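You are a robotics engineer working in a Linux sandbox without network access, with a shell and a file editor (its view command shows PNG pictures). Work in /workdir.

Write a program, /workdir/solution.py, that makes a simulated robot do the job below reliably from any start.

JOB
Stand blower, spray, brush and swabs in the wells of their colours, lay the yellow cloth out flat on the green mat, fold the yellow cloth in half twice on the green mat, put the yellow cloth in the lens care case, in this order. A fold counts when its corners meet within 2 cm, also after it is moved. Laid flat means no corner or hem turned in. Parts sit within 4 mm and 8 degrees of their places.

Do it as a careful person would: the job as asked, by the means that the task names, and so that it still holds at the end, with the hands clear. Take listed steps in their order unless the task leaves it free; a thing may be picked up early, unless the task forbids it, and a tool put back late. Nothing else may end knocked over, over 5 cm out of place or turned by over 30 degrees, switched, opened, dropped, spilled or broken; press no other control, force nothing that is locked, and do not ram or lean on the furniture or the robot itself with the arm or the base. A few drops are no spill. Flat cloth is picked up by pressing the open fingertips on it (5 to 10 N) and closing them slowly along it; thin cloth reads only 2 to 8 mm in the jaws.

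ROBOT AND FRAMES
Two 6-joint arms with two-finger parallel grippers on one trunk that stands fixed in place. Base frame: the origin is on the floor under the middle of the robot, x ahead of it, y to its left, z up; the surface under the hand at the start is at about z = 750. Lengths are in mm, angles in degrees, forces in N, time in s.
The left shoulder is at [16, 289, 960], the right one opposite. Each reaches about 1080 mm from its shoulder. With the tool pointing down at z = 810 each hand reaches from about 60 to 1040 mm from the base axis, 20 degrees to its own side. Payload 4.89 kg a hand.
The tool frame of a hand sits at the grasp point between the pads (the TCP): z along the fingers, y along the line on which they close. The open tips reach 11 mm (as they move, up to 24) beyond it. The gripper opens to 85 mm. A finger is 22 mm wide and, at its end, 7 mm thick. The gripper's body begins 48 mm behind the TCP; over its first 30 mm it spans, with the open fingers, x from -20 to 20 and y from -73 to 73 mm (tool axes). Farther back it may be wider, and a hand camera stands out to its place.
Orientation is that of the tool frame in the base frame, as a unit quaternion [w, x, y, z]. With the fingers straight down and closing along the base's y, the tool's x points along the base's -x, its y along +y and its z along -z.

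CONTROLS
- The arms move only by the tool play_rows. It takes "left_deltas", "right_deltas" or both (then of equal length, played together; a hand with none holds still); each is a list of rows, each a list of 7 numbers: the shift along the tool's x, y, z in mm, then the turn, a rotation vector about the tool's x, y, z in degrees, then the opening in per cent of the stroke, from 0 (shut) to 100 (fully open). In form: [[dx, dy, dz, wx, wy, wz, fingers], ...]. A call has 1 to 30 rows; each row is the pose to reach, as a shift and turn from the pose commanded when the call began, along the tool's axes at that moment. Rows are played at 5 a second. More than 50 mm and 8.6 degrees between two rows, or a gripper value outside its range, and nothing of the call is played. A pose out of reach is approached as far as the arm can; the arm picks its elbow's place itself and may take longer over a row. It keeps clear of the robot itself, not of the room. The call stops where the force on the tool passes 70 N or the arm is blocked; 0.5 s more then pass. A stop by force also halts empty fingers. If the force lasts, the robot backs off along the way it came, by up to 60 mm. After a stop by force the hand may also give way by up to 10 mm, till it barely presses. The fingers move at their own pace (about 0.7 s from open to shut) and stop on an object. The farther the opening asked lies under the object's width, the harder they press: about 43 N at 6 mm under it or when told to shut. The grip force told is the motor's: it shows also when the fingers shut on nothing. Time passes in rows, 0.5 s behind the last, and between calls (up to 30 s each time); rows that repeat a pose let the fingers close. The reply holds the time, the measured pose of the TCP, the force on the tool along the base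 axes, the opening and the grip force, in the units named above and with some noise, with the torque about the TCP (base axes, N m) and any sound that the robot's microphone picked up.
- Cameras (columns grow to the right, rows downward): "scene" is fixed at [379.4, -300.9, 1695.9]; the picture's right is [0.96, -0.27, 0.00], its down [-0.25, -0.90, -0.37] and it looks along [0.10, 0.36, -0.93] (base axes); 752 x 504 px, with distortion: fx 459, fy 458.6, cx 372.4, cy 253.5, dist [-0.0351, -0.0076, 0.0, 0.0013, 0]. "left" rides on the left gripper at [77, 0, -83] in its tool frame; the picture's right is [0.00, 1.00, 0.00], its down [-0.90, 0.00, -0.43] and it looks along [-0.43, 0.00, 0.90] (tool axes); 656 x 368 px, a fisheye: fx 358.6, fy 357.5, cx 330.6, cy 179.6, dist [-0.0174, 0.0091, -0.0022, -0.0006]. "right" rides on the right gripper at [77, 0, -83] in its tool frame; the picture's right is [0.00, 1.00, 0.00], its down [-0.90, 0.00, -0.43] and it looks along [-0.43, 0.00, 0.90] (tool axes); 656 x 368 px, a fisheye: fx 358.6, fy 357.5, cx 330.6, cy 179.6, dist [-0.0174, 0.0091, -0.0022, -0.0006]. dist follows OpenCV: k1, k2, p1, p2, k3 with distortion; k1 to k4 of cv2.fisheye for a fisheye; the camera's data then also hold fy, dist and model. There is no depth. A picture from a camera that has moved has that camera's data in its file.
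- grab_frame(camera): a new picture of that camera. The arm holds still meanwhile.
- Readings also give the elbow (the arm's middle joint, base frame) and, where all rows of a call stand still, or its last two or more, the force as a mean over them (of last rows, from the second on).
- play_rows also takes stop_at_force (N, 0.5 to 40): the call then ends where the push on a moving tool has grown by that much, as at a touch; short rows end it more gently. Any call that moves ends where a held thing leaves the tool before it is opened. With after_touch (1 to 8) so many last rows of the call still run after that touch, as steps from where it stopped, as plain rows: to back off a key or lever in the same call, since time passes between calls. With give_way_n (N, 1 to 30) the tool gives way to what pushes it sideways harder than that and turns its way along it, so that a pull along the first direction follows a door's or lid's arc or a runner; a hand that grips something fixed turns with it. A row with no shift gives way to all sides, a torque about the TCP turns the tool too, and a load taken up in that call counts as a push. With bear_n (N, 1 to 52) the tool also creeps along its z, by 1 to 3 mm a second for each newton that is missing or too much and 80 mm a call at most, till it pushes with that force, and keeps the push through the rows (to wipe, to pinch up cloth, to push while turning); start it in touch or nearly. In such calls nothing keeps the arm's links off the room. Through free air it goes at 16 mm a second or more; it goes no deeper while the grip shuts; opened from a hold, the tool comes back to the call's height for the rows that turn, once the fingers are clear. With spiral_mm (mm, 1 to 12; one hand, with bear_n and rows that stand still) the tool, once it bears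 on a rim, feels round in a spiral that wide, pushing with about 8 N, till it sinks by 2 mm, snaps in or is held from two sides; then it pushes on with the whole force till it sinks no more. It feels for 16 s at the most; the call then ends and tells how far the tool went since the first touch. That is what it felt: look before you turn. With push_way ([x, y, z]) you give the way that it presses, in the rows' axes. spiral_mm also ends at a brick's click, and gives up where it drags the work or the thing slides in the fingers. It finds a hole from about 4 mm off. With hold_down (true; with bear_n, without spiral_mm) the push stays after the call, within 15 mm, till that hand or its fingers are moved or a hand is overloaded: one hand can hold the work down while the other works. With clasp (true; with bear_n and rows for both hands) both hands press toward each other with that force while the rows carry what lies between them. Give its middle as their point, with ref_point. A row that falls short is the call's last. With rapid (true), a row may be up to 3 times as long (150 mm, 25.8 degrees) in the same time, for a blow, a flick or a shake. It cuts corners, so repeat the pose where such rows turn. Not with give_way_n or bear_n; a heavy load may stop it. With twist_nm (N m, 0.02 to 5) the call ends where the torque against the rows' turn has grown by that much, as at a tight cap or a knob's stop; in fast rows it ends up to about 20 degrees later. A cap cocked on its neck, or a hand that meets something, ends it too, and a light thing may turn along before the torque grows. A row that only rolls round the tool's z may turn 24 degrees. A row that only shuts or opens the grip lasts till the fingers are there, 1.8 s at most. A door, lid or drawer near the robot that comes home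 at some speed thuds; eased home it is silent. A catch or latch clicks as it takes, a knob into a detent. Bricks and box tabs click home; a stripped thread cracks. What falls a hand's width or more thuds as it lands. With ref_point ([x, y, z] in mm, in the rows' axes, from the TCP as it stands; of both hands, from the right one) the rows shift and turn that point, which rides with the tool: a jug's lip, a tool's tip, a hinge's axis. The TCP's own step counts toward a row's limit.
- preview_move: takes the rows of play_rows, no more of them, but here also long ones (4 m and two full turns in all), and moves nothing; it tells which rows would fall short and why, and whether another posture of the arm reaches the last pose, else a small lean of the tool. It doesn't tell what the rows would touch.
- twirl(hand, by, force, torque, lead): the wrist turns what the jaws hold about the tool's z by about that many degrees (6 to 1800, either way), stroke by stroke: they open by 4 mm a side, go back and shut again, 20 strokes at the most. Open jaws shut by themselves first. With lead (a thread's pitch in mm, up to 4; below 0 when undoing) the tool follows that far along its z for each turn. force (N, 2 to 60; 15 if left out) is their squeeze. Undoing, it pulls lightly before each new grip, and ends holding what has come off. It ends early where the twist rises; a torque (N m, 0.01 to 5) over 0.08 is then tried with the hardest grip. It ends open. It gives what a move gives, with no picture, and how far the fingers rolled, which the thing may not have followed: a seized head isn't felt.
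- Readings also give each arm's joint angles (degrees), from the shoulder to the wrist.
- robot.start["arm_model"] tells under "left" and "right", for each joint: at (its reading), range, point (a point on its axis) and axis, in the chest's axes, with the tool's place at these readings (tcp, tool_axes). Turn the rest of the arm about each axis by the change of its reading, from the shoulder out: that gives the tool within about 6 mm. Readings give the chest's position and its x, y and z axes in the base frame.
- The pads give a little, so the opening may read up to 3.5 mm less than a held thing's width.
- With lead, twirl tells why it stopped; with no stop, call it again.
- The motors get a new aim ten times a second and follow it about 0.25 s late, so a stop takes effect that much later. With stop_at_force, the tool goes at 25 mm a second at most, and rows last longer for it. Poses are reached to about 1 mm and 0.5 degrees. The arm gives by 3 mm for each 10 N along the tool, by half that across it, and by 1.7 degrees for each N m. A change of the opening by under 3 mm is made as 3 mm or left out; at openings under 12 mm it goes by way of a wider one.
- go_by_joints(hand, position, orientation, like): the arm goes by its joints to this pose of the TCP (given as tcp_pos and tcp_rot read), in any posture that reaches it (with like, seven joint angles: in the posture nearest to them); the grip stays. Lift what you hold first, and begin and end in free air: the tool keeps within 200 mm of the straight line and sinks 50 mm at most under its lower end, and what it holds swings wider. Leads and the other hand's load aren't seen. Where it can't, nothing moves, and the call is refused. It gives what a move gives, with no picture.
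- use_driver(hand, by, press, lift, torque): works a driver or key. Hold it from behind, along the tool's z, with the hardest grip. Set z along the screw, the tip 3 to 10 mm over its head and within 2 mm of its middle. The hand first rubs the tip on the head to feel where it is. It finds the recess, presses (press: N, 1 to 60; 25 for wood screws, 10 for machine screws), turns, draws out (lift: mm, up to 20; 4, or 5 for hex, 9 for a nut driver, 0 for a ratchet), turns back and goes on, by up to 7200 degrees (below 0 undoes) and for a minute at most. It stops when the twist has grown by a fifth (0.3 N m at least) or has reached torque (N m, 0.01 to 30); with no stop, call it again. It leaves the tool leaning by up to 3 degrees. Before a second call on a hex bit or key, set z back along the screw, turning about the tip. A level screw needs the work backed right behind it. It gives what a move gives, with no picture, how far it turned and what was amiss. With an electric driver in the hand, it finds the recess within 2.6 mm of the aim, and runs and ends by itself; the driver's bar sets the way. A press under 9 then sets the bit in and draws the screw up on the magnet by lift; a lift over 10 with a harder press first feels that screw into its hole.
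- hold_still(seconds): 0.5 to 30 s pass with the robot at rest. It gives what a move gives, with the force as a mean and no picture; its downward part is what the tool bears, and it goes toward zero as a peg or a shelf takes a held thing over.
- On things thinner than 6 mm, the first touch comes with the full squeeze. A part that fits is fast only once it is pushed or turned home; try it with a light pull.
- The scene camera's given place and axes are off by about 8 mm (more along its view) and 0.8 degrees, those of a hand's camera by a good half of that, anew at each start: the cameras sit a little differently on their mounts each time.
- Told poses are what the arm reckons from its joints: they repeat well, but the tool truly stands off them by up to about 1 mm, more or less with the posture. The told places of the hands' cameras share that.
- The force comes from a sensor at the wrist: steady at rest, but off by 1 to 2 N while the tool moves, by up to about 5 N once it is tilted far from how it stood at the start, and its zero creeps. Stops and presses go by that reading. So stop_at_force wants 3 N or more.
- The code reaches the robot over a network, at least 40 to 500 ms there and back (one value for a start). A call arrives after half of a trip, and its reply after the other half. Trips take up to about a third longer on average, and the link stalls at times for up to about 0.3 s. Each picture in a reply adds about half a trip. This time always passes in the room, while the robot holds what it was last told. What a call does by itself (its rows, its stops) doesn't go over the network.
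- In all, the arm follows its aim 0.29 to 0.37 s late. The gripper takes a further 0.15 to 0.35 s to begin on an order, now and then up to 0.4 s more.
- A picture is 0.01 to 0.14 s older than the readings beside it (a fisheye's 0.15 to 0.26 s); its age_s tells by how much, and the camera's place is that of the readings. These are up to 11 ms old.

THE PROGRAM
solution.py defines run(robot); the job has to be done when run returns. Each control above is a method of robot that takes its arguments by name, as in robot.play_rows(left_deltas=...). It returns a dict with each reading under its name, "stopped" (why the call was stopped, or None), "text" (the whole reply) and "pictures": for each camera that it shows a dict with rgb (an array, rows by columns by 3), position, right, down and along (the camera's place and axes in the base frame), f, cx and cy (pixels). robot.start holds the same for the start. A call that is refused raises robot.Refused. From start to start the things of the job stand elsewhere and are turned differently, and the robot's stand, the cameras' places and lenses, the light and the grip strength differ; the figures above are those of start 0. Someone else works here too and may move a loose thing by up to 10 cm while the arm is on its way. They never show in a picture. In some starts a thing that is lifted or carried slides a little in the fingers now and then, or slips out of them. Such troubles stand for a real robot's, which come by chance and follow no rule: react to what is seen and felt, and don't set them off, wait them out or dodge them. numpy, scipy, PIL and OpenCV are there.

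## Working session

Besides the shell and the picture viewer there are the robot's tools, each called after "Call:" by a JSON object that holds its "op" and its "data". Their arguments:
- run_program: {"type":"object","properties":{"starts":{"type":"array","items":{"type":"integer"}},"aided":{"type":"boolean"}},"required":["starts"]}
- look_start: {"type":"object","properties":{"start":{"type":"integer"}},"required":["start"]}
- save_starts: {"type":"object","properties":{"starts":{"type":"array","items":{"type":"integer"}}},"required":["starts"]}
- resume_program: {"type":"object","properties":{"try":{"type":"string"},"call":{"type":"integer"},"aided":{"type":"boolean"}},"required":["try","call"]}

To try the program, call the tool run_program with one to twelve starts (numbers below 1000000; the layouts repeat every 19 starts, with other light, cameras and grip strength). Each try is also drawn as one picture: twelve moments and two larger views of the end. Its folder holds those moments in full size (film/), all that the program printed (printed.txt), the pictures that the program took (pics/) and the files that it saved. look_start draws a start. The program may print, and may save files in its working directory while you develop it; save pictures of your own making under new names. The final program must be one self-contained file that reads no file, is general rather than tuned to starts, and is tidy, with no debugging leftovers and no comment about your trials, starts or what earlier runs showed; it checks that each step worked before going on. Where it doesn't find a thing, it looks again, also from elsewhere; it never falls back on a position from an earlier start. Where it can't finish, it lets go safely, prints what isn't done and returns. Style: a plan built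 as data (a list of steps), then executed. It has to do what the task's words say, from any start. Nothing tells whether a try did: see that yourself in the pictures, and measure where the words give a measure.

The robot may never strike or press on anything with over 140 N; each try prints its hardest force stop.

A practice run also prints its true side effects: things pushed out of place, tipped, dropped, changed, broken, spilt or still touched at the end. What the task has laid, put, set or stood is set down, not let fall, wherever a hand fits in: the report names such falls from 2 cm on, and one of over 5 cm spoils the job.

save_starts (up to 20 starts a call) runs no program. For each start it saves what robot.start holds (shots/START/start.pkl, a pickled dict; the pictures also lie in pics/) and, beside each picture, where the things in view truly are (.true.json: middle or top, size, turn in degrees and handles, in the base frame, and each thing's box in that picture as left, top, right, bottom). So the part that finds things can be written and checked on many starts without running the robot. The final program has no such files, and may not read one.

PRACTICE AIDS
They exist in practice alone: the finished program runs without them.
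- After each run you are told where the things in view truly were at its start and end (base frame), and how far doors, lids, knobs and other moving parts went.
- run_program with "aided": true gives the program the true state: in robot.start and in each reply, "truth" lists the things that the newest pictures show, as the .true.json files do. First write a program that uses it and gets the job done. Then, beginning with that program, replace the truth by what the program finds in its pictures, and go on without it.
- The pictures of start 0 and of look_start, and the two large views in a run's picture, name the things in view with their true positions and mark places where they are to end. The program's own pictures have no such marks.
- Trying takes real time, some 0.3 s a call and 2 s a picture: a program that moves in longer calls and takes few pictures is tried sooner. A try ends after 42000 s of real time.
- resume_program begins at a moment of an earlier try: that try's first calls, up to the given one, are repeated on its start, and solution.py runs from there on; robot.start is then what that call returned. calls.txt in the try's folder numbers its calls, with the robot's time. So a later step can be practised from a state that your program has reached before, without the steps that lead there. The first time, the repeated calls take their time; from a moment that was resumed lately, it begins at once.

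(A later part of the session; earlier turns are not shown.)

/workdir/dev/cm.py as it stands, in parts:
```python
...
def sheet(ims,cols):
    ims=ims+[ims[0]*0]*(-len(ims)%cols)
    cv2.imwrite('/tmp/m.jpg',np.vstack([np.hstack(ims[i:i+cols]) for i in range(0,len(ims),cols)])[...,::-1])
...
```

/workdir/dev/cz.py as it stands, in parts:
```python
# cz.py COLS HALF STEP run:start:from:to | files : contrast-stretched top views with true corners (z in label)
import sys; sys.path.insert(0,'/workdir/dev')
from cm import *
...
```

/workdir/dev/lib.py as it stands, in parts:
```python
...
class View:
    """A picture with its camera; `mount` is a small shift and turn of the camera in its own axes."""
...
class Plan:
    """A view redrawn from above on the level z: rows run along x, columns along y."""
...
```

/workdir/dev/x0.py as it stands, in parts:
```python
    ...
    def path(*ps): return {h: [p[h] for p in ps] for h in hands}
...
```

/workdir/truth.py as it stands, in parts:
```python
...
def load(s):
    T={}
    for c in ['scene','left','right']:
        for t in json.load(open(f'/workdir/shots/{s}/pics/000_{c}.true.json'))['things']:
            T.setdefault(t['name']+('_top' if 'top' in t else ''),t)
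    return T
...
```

```bash
cd /workdir; cat dev/src/10_camera.py; sed -n 255,400p dev/src/20_vision.py
```

```text
"""Stands four lens care items in their wells, spreads and folds the cloth, and packs it.

Lengths are in mm, angles in degrees, forces in N; places are in the base frame.
"""
import itertools
import re
from collections import namedtuple

import cv2
import numpy as np
from scipy import ndimage
from scipy.optimize import least_squares, minimize
from scipy.spatial.transform import Rotation as Rot

HANDS = ('left', 'right')
TABLE_Z = 750.0
MAT_Z = 752.0


class Trouble(Exception):
    """A step cannot be finished."""


# ---------------------------------------------------------------- plane geometry

def unit(angle):
    return np.array([np.cos(np.radians(angle)), np.sin(np.radians(angle))])


def heading(v):
    return float(np.degrees(np.arctan2(v[1], v[0])))


def turned(points, angle):
    c, s = unit(angle)
    return np.asarray(points, float) @ np.array([[c, s], [-s, c]])


def wrap(angle, near=0.0, period=360.0):
    return (angle - near + period / 2) % period - period / 2 + near


def norm(v):
    return np.linalg.norm(v, axis=-1)


def at(xy, z):
    return np.array([xy[0], xy[1], z], float)


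def box_corners(middle, size, angle=0.0):
    signs = np.array([[1, 1], [-1, 1], [-1, -1], [1, -1]])
    return turned(signs * np.asarray(size) / 2, angle) + middle


def box_distance(points, middle, size, angle=0.0):
    """Signed distance of points from a rectangle, negative inside."""
    q = np.abs(turned(np.asarray(points) - middle, -angle)) - np.asarray(size) / 2
    return norm(np.maximum(q, 0)) + np.minimum(q.max(axis=-1), 0)


# ---------------------------------------------------------------- cameras

class View:
    """A picture with its camera; `mount` is a small shift and turn of the camera in its own axes."""

    def __init__(self, picture, mount=None, gap=85.0):
        self.picture = picture
        self.rgb = np.ascontiguousarray(picture['rgb'])
        self.fisheye = picture.get('model') == 'fisheye'
        self.dist = np.array(picture.get('dist', np.zeros(5)), float)
        self.focal = np.array([picture['f'], picture.get('fy', picture['f'])])
        self.middle = np.array([picture['cx'], picture['cy']])
        self.told_axes = np.stack([picture[k] for k in ('right', 'down', 'along')], axis=1)
        self.eye, self.axes = self.pose(np.zeros(6) if mount is None else mount)
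        self.clear = np.ones(self.rgb.shape[:2], np.uint8)
        if self.fisheye:
            finger = FINGER_SHUT + (FINGER_OPEN - FINGER_SHUT) * gap / 85
            for side in (1, -1):
                cv2.fillPoly(self.clear, [np.int32(finger * [side, 1] + self.middle)], 0)

    def pose(self, mount):
        turn = Rot.from_rotvec(mount[3:], degrees=True).as_matrix()
        return self.picture['position'] + self.told_axes @ mount[:3], self.told_axes @ turn

    def project(self, points):
        x, y, z = np.moveaxis((np.asarray(points, float) - self.eye) @ self.axes, -1, 0)
        k = self.dist
        if self.fisheye:
            r = np.maximum(np.hypot(x, y), 1e-9)
            t = np.arctan2(r, z)
            gain = t * np.polyval([k[3], k[2], k[1], k[0], 1], t * t) / r
            u, v = x * gain, y * gain
            valid = t < 1.35
        else:
            a, b = x / np.maximum(z, 1), y / np.maximum(z, 1)
            r2 = a * a + b * b
            gain = np.polyval([k[4], k[1], k[0], 1], r2)
            u = a * gain + 2 * k[2] * a * b + k[3] * (r2 + 2 * a * a)
            v = b * gain + k[2] * (r2 + 2 * b * b) + 2 * k[3] * a * b
            valid = r2 < 1.6
        return np.where(valid[..., None], np.stack([u, v], -1) * self.focal + self.middle, -1000.0)

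    def rays(self, pixels):
        """Unit rays through pixels, in the camera's own axes."""
        matrix = np.array([[self.focal[0], 0, self.middle[0]], [0, self.focal[1], self.middle[1]], [0, 0, 1]])
        undo = cv2.fisheye.undistortPoints if self.fisheye else cv2.undistortPoints
        flat = undo(np.asarray(pixels, float).reshape(-1, 1, 2), matrix, self.dist).reshape(-1, 2)
        rays = np.column_stack([flat, np.ones(len(flat))])
        return rays / norm(rays)[:, None]

    def on_level(self, pixels, z):
        return hit_level(self.eye, self.rays(pixels) @ self.axes.T, z)

    def sample(self, image, points):
        uv = self.project(points).astype(np.float32)
        grid = uv.reshape(-1, uv.shape[-2], 2)
        out = cv2.remap(image, grid[..., 0], grid[..., 1], cv2.INTER_LINEAR)
        return out.reshape(uv.shape[:-1] + image.shape[2:])


def hit_level(eye, rays, z):
    return eye[:2] + rays[:, :2] * ((z - eye[2]) / np.minimum(rays[:, 2], -1e-3))[:, None]


# A finger's outline in a hand camera's picture, in pixels from the middle.
FINGER_OPEN = np.array([[325, 200], [275, 115], [200, 110], [150, 42], [105, 42], [90, 95], [115, 200]])
FINGER_SHUT = np.array([[290, 200], [130, 90], [60, 80], [38, 14], [-4, 14], [-4, 95], [-4, 200]])


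class Plan:
    """A view redrawn from above on the level z: rows run along x, columns along y."""

    def __init__(self, view, middle, half, z, step=1.0):
        self.view, self.z, self.step = view, z, step
        self.origin = np.asarray(middle, float)[:2] - half
        count = int(2 * half / step) + 1
        self.xy = self.origin + step * np.stack(np.mgrid[:count, :count], -1)
        uv = view.project(np.dstack([self.xy, np.full((count, count), z)])).astype(np.float32)
        self.rgb = cv2.remap(view.rgb, uv[..., 0], uv[..., 1], cv2.INTER_LINEAR)
        self.seen = cv2.remap(view.clear * 255, uv[..., 0], uv[..., 1], cv2.INTER_LINEAR) > 250

    def place(self, pixels):
        return self.origin + self.step * np.asarray(pixels, float)[..., ::-1]

    def read(self, image, xy):
        index = np.moveaxis((np.asarray(xy, float) - self.origin) / self.step, -1, 0)
        return ndimage.map_coordinates(image, index, order=1, mode='constant')


def peak(scores):
    """Place (column, row) and height of a map's peak, to a fraction of a cell."""
    _, top, _, (col, row) = cv2.minMaxLoc(scores)
    place = np.array([col, row], float)
    if 0 < col < scores.shape[1] - 1 and 0 < row < scores.shape[0] - 1:
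        for axis, (a, b) in enumerate([(scores[row, col - 1], scores[row, col + 1]),
                                       (scores[row - 1, col], scores[row + 1, col])]):
            place[axis] += 0.5 * (b - a) / max(2 * top - a - b, 1e-6)
    return place, top


def common_marks(first, second, middle, search):
    """Rays of two views to the same marks in the grain of the table top."""
    patch, plans, greys = 14, [], []
    for view in (first, second):
        plan = Plan(view, middle, 330, TABLE_Z)
        grey = np.log(plan.rgb.astype(np.float32)[..., :2].sum(axis=2) + 20)
        greys.append(cv2.GaussianBlur(grey, (0, 0), 1.2) - cv2.GaussianBlur(grey, (0, 0), 6))
        plans.append(plan)
    bare = [(is_colour(p.rgb, 'wood') | is_colour(p.rgb, 'green')) & p.seen for p in plans]
    usable = ndimage.minimum_filter(ndimage.median_filter(bare[0] & bare[1], 5), 2 * patch + 9, mode='constant')
    usable &= ndimage.minimum_filter(np.ones_like(usable), 2 * (patch + search) + 3, mode='constant')
    marks = cv2.goodFeaturesToTrack(greys[0], 250, 0.002, 12, mask=usable.astype(np.uint8), blockSize=13)
    pairs = []
    for col, row in ([] if marks is None else marks[:, 0].astype(int)):
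        reach = patch + search
        scores = cv2.matchTemplate(greys[1][row - reach:row + reach + 1, col - reach:col + reach + 1],
                                   greys[0][row - patch:row + patch + 1, col - patch:col + patch + 1],
                                   cv2.TM_CCOEFF_NORMED)
        place, score = peak(scores)
        if score > 0.7 and np.abs(place - search).max() < search - 1:
            pairs.append([[col, row], place - search + [col, row]])
    pairs = np.array(pairs, float).reshape(-1, 2, 2)
    rays = []
    for k, plan in enumerate(plans):
        points = np.column_stack([plan.place(pairs[:, k]), np.full(len(pairs), TABLE_Z)])
        rays.append((points - plan.view.eye) @ plan.view.axes)
    levels = np.where(plans[0].read(is_colour(plans[0].rgb, 'green') * 1.0, plans[0].place(pairs[:, 0])) > 0.5,
                      MAT_Z, TABLE_Z)
    return rays[0], rays[1], levels


def fit_mounts(shots, middle):
    """How each camera sits on its mount, from the agreement of its views of the table top."""
    names = sorted({name for name, _ in shots})
    spread = np.concatenate([[8, 8, 12, 0.8, 0.8, 0.8] if n == 'scene' else [4, 4, 4, 0.5, 0.5, 0.5]
                             for n in names])
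    values, misses = np.zeros(6 * len(names)), np.zeros(0)
    for search in (26, 6):
        mounts = dict(zip(names, values.reshape(-1, 6)))
        views = [(name, View(picture, mounts[name])) for name, picture in shots]
        links = [(a, b, *common_marks(a[1], b[1], middle, search))
                 for a, b in itertools.combinations(views, 2)]

        def gaps(x):
            trial = dict(zip(names, x.reshape(-1, 6)))
            out = []
            for a, b, rays_a, rays_b, levels in links:
                (eye_a, axes_a), (eye_b, axes_b) = a[1].pose(trial[a[0]]), b[1].pose(trial[b[0]])
                out.append(hit_level(eye_a, rays_a @ axes_a.T, levels) - hit_level(eye_b, rays_b @ axes_b.T, levels))
            return np.concatenate(out)

        for scale in (4.0, 0.7):
            values = least_squares(lambda x: np.concatenate([gaps(x).ravel(), x / spread]), values,
                                   loss='cauchy', f_scale=scale, x_scale=spread, max_nfev=25).x
        misses = norm(gaps(values))
    return dict(zip(names, values.reshape(-1, 6))), misses
def find_case(views, near, half):
    """The case, by its grey shape and the colours of its wells, then by the rims of its walls."""
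    step = 4.0
    plans = [Plan(view, near, half + 200, WELL_TOP_Z + 4, step / 2) for view in views]
    seen = np.maximum(sum(p.seen.astype(np.float32) for p in plans), 1)

    def merged(maps, size):
        return cv2.blur(sum(m * p.seen for m, p in zip(maps, plans)).astype(np.float32) / seen, (size, size))

    grey = merged([2 * likeness(p.rgb, 'plain') - 1 for p in plans], 5)
    paints = [merged([likeness(p.rgb, item.colour) for p in plans], 19) for item in ITEMS]
    body = grid((88, 44), (125, 25))
    body = body[body[:, 1] < 60]
    edge = np.concatenate([np.linspace(a, b, 6, endpoint=False) for a, b in
                           zip(box_corners(0, CASE_SIZE + 34), np.roll(box_corners(0, CASE_SIZE + 34), 1, axis=0))])
    margin, size = int(200 / (step / 2)), len(grey)

    def shifted(image, local, angle):
        rows, cols = np.round(turned(local, angle) / (step / 2)).astype(int) + margin
        return image[rows:rows + size - 2 * margin:2, cols:cols + size - 2 * margin:2]

    best = (-np.inf, None)
    for angle in np.arange(0, 360, 4.0):
        shape = (sum(shifted(grey, p, angle) for p in body) / len(body)
                 - sum(shifted(grey, p, angle) for p in edge) / len(edge))
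        colour = sum(np.minimum(shifted(paint, item.well, angle), 0.3) for paint, item in zip(paints, ITEMS))
        total = (shape + colour) * (colour > 0.35)
        index = np.unravel_index(total.argmax(), total.shape)
        if total[index] > best[0]:
            best = (total[index], np.array([*plans[0].xy[margin + 2 * index[0], margin + 2 * index[1]], angle]))
    if best[0] < 1.2:
        return None
    rims = [score for view in views for score in (wall_score(view), ring_score(view, ITEMS))]

    def score(x):
        return sum(rim(x) for rim in rims) / len(views)

    guess = best[1]
    for offsets in (grid((24, 3), (9, 3), (3, 1.5)), grid((3, 1), (3, 1), (1.5, 0.5))):
        guess = max(guess + np.column_stack([turned(offsets[:, :2], guess[2]), offsets[:, 2]]), key=score)
    guess, height = climb(score, guess, [0.5, 0.5, 0.3])
    note('case', guess, best[0], height)
    return Spot(guess[:2], wrap(guess[2])) if height > 0.15 else None


def find_well(view, case, item, empty):
    """From close by: the case as its bright rims show it, set by the item's own well; None if they are elsewhere."""
    rings, walls, own = ring_score(view, empty), wall_score(view), ring_score(view, [item])
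    guess = np.array([*case.middle, case.angle])
    guess = max(guess + grid((6, 1), (6, 1), (0, 1)), key=lambda x: rings(x) + walls(x))
    guess, _ = climb(lambda x: rings(x) + walls(x), [*guess, 0], [0.5, 0.5, 0.3, 1.0])
    shift, height = climb(lambda x: own([*(guess[:2] + x), *guess[2:]]), [0, 0], [0.4, 0.4])
    note('well', guess, shift, height)
    return Spot(guess[:2] + shift, wrap(guess[2])) if height > 0.25 and norm(shift) < 2.5 else None


# ---------------------------------------------------------------- the cloth

CLOTH_SIDE = 246.0
SPACING = 2.0       # between the points of an outline

# inward: heading of the bisector into the cloth; rise: how far two views of it differ, nil where it lies flat.
Corner = namedtuple('Corner', 'tip inward angle rise index')
# outline: anticlockwise from above; middle, size, angle: the smallest rectangle round it.
Cloth = namedtuple('Cloth', 'outline corners area middle size angle')


def cross(a, b):
    return a[..., 0] * b[..., 1] - a[..., 1] * b[..., 0]


def area_of(outline):
    return cross(outline, np.roll(outline, -1, axis=0)).sum() / 2


def line_through(points):
    """A point and the direction of the best line through points."""
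    middle = points.mean(axis=0)
    way = np.linalg.svd(points - middle, full_matrices=False)[2][0]
    return middle, way * np.sign(way @ (points[-1] - points[0]))


def meeting(a, b):
    return a[0] + a[1] * cross(b[0] - a[0], b[1]) / cross(a[1], b[1])


def yellow_patch(plan):
    yellow = ndimage.binary_opening(is_colour(cv2.GaussianBlur(plan.rgb, (0, 0), 0.8), 'yellow'), np.ones((3, 3)))
    return ndimage.binary_fill_holes(largest_patch(yellow & plan.seen))


def outline_of(plan, patch):
    contours, _ = cv2.findContours(patch.astype(np.uint8), cv2.RETR_EXTERNAL, cv2.CHAIN_APPROX_NONE)
    points = ndimage.gaussian_filter1d(plan.place(contours[0][:, 0]), 1.5, axis=0, mode='wrap')
    points = points if area_of(points) > 0 else points[::-1]
    points = np.vstack([points, points[:1]])
    along = np.concatenate([[0], np.cumsum(norm(np.diff(points, axis=0)))])
    return np.column_stack([np.interp(np.arange(0, along[-1], SPACING), along, c) for c in points.T])


def corners_of(outline, rises):
    """The pointed places of an outline."""
    before, after = outline - np.roll(outline, 9, axis=0), np.roll(outline, -9, axis=0) - outline
    turns = np.degrees(np.arctan2(cross(before, after), (before * after).sum(axis=1)))
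    rises = ndimage.uniform_filter1d(rises, 31, mode='wrap')
    corners = []
    for index in np.flatnonzero((turns > 35) & (turns == ndimage.maximum_filter1d(turns, 15, mode='wrap'))):
        one, two = (line_through(outline.take(index + way * np.arange(2, 17), axis=0, mode='wrap')) for way in (1, -1))
        angle = wrap(heading(two[1]) - heading(one[1]), 180)
        if 20 < angle < 150:
            tip = meeting(one, two)
            tip = tip if norm(tip - outline[index]) < 5 else outline[index]
            corners.append(Corner(tip, heading(one[1]) + angle / 2, angle, rises[index], index))
    return corners


def find_cloth(views, near, level=MAT_Z, whole=True, half=300):
    """The cloth as far as the views agree on it; with `whole`, None unless each shows all of it."""
    plans = [Plan(view, near, half, level + 2) for view in views]
    patches = [yellow_patch(plan) for plan in plans]
    if whole and any((patch & ~ndimage.binary_erosion(plan.seen, iterations=3)).any() for plan, patch in zip(plans, patches)):
        return None
    common = largest_patch(np.all(patches, axis=0))
    if common.sum() < 3000:
        return None
    outline = outline_of(plans[0], common)
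    rises = plans[0].read(ndimage.distance_transform_edt(np.any(patches, axis=0)), outline) - 1
    middle, size, angle = cv2.minAreaRect(outline.astype(np.float32))
    size = size[::-1] if abs(wrap(angle, 0, 180)) > 45 else size
    return Cloth(outline, corners_of(outline, rises), common.sum(), np.array(middle), np.array(size), wrap(angle, 0, 90))


def corner_near(cloth, xy, within):
    corners = [c for c in (cloth.corners if cloth else []) if norm(c.tip - xy) < within]
    return min(corners, key=lambda c: norm(c.tip - xy), default=None)


def is_flat(cloth):
    """Four square corners, a full side apart: no corner or hem is turned in."""
    tips = np.array([c.tip for c in cloth.corners if abs(c.angle - 90) < 16]).reshape(-1, 2)
    sides = norm(tips - np.roll(tips, 1, axis=0))
    return len(tips) == 4 and np.abs(sides - CLOTH_SIDE).max() < 11 and cloth.area > 0.94 * CLOTH_SIDE ** 2
```

```bash
cd /workdir/dev; cat > /tmp/te.py <<'EOF'
import sys; sys.path.insert(0,'/workdir/dev')
from cm import *
import glob
ims=[]
for s,mx,my in ((88,544,110),(76,544,60),(84,494,60),(92,694,10)):
    fs=[l for l in open(f'/workdir/runs/018_start{s}/log.txt') if 'INSPECT strip' in l]
    for l in (fs[0],fs[2]):
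        f=glob.glob(f'/workdir/runs/018_start{s}/v{int(l[1:].split()[0]):03d}_*.pkl')[0]
        d=pickle.load(open(f,'rb')); v=View(d['pic'],d['mount'],d['gap']); print(f,v.eye.round())
        p=Plan(v,[mx-148,my+100],50,750,0.25); im=np.ascontiguousarray(p.rgb[::-1,::-1])
        for k in range(-30,31,10): cv2.line(im,(0,200-k*4),(12,200-k*4),(255,255,255),1); cv2.putText(im,str(k),(14,204-k*4),0,0.35,(255,255,255),1)
        ims.append(im)
sheet(ims,4)
EOF
python /tmp/te.py; sed -n 1,140p src/40_items.py
```

```text
/workdir/runs/018_start88/v167_left.pkl [412. 308. 897.]
/workdir/runs/018_start88/v170_left.pkl [458. 262. 918.]
/workdir/runs/018_start76/v131_left.pkl [411. 262. 896.]
/workdir/runs/018_start76/v134_left.pkl [455. 216. 917.]
/workdir/runs/018_start84/v123_left.pkl [367. 273. 905.]
/workdir/runs/018_start84/v126_left.pkl [410. 222. 925.]
/workdir/runs/018_start92/v107_left.pkl [547. 201. 911.]
/workdir/runs/018_start92/v110_left.pkl [594. 155. 931.]


# ---------------------------------------------------------------- the work place

CLEAR_Z = 905.0     # a hand's grasp point at this height passes over everything on the table


class Bench:
    """The robot and what is known of the things before it."""

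    def __init__(self, robot):
        self.rig = Rig(robot)
        self.mat = None
        self.case = None
        self.case_home = None
        self.loose = {}     # item name -> where it stands on the table
        self.stood = []     # the items in their wells
        self.heap = np.zeros((0, 2))
        self.cloth = None
        self.busy = None    # the hand that carries an item

    def on_mat(self, x, y):
        return self.mat.middle + turned([x, y], self.mat.angle)

    def idle_gap(self, hand):
        return self.rig.aim[hand].gap if hand == self.busy else OPEN

    def rest_pose(self, hand):
        return Pose(np.array([340.0, OUTWARD[hand] * 520, 1030.0]), 0.0, self.idle_gap(hand))

    def park(self, *hands):
        rig = self.rig
        away = [hand for hand in hands if norm(rig.aim[hand].pos - self.rest_pose(hand).pos) > 10]
        if away:
            rig.move({hand: rig.over(hand, self.rest_pose(hand), CLEAR_Z) for hand in away})

    def look(self, hand, pose):
        pose = pose._replace(gap=self.idle_gap(hand))
        self.rig.go(hand, *self.rig.over(hand, pose, CLEAR_Z), hold=2)
        return self.rig.view(hand)

    def look_at(self, hand, xy, height, yaw=0.0):
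        """A view with a place in the middle of the part of the picture that the fingers leave free."""
        pose = camera_over(xy, height, yaw, 0.3 * (height - TABLE_Z))
        while not self.rig.reaches(hand, pose):
            pose = pose._replace(pos=pose.pos + at(unit(heading(self.rig.shoulder[hand] - pose.pos)), 0) * 10)
        return self.look(hand, pose)

    def overview(self):
        """Views of the whole work place, from the scene camera and from both hands."""
        rig = self.rig
        self.park(*HANDS)
        views = [rig.view('scene')]
        for hand in HANDS:
            views.append(self.look_at(hand, self.on_mat(0, OUTWARD[hand] * 280), 1150))
        return views


def survey(bench):
    """Finds the mat, measures how the cameras sit, then finds the case, the items and the cloth."""
    rig = bench.rig
    start_views = [View(picture) for picture in rig.robot.start['pictures'].values()]
    bench.park(*HANDS)
    shots = [('scene', rig.picture('scene'))]
    ahead = np.array([600.0, 0.0])
    mat = find_mat([View(shots[0][1])], ahead, 500) or find_mat(start_views, ahead, 500)
    for hand in HANDS:
        if mat is None:
            mat = find_mat([bench.look_at(hand, ahead + [0, OUTWARD[hand] * 100], 1250)], ahead, 500)
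            bench.park(hand)
    if mat is None:
        raise Trouble('the green mat is not in sight')
    bench.mat = mat
    for yaw, height, back in ((80, 1010, 90), (0, 1100, 130), (-80, 1050, 110)):
        rig.move({hand: [camera_over(bench.on_mat(-40, OUTWARD[hand] * 240), height, OUTWARD[hand] * yaw, back)]
                  for hand in HANDS}, hold=2)
        shots += [(hand, rig.picture(hand)) for hand in HANDS]
    rig.mounts, misses = fit_mounts(shots, mat.middle)
    note('mounts', rig.mounts, len(misses), np.median(misses))
    views = [View(picture, rig.mounts[name]) for name, picture in shots]
    bench.mat = find_mat(views, mat.middle, 300) or mat
    bench.case = find_case(views[:1] + views[1::2], bench.on_mat(0, 250), 300)
    if bench.case is None:
        locate_case(bench, 'left')
    take_stock(bench, views[:1] + views[2::2], bench.on_mat(0, -280), 300)


def take_stock(bench, views, near, half):
    """Notes where the loose items and the cloth are."""
    for item in ITEMS:
        if item not in bench.stood:
            place = find_item(views, item, near, half, exclude=lambda xy: in_case(bench, xy))
            if place is not None:
                bench.loose[item.name] = place
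    plan = Plan(views[0], near, half, TABLE_Z + 15, 10.0)
    bench.heap = plan.xy[largest_patch(is_colour(plan.rgb, 'yellow'))]


def in_case(bench, xy):
    return box_distance(xy, bench.case.middle, CASE_SIZE, bench.case.angle) < 8


def locate_case(bench, hand, view=None):
    """Finds the case again: in a given view, then from above, then from everywhere."""
    near = bench.case.middle if bench.case else bench.on_mat(0, 250)
    case = view and find_case([view], near, 130)
    case = case or find_case([bench.look_at(hand, near, 1100)], near, 200)
    case = case or find_case(bench.overview(), bench.on_mat(0, 200), 450)
    if not case:
        raise Trouble('the lens care case is not in sight')
    bench.case = case
    return case


# ---------------------------------------------------------------- standing the items

def obstacles(bench, but=None):
    """Places, radii and top heights of what stands about."""
    things = [(bench.loose[i.name], i.width / 2, TABLE_Z + item_height(i))
              for i in ITEMS if i.name in bench.loose and i is not but]
    things += [(on_case(bench.case, i.well), i.width / 2, CASE_FLOOR_Z + item_height(i)) for i in bench.stood]
    return things


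def hand_clearance(bench, xy, yaw, but=None):
    """The room between a low hand (fingers, knuckles and camera) and the things that stand about."""
    room = [min(box_distance(place, xy, (34, 136), yaw), box_distance(place, xy - unit(yaw) * 70, (50, 40), yaw) + 25) - radius
            for place, radius, _ in obstacles(bench, but)]
    return min(room, default=100.0)


def grasp_yaw(bench, hand, item, place, liked):
    def merit(yaw):
        tips = place + np.outer([-1, 1], unit(yaw + 90)) * (item.width / 2 + 16)
        cloth = min(norm(bench.heap[:, None] - tips).min(initial=30.0), 30)
        return min(hand_clearance(bench, place, yaw, item), 25) + 0.4 * cloth - 0.02 * abs(yaw - liked)
    return max(bench.rig.bearing(hand, place) + np.arange(-140, 141, 10), key=merit)


def carry_path(bench, item, start, goal):
```

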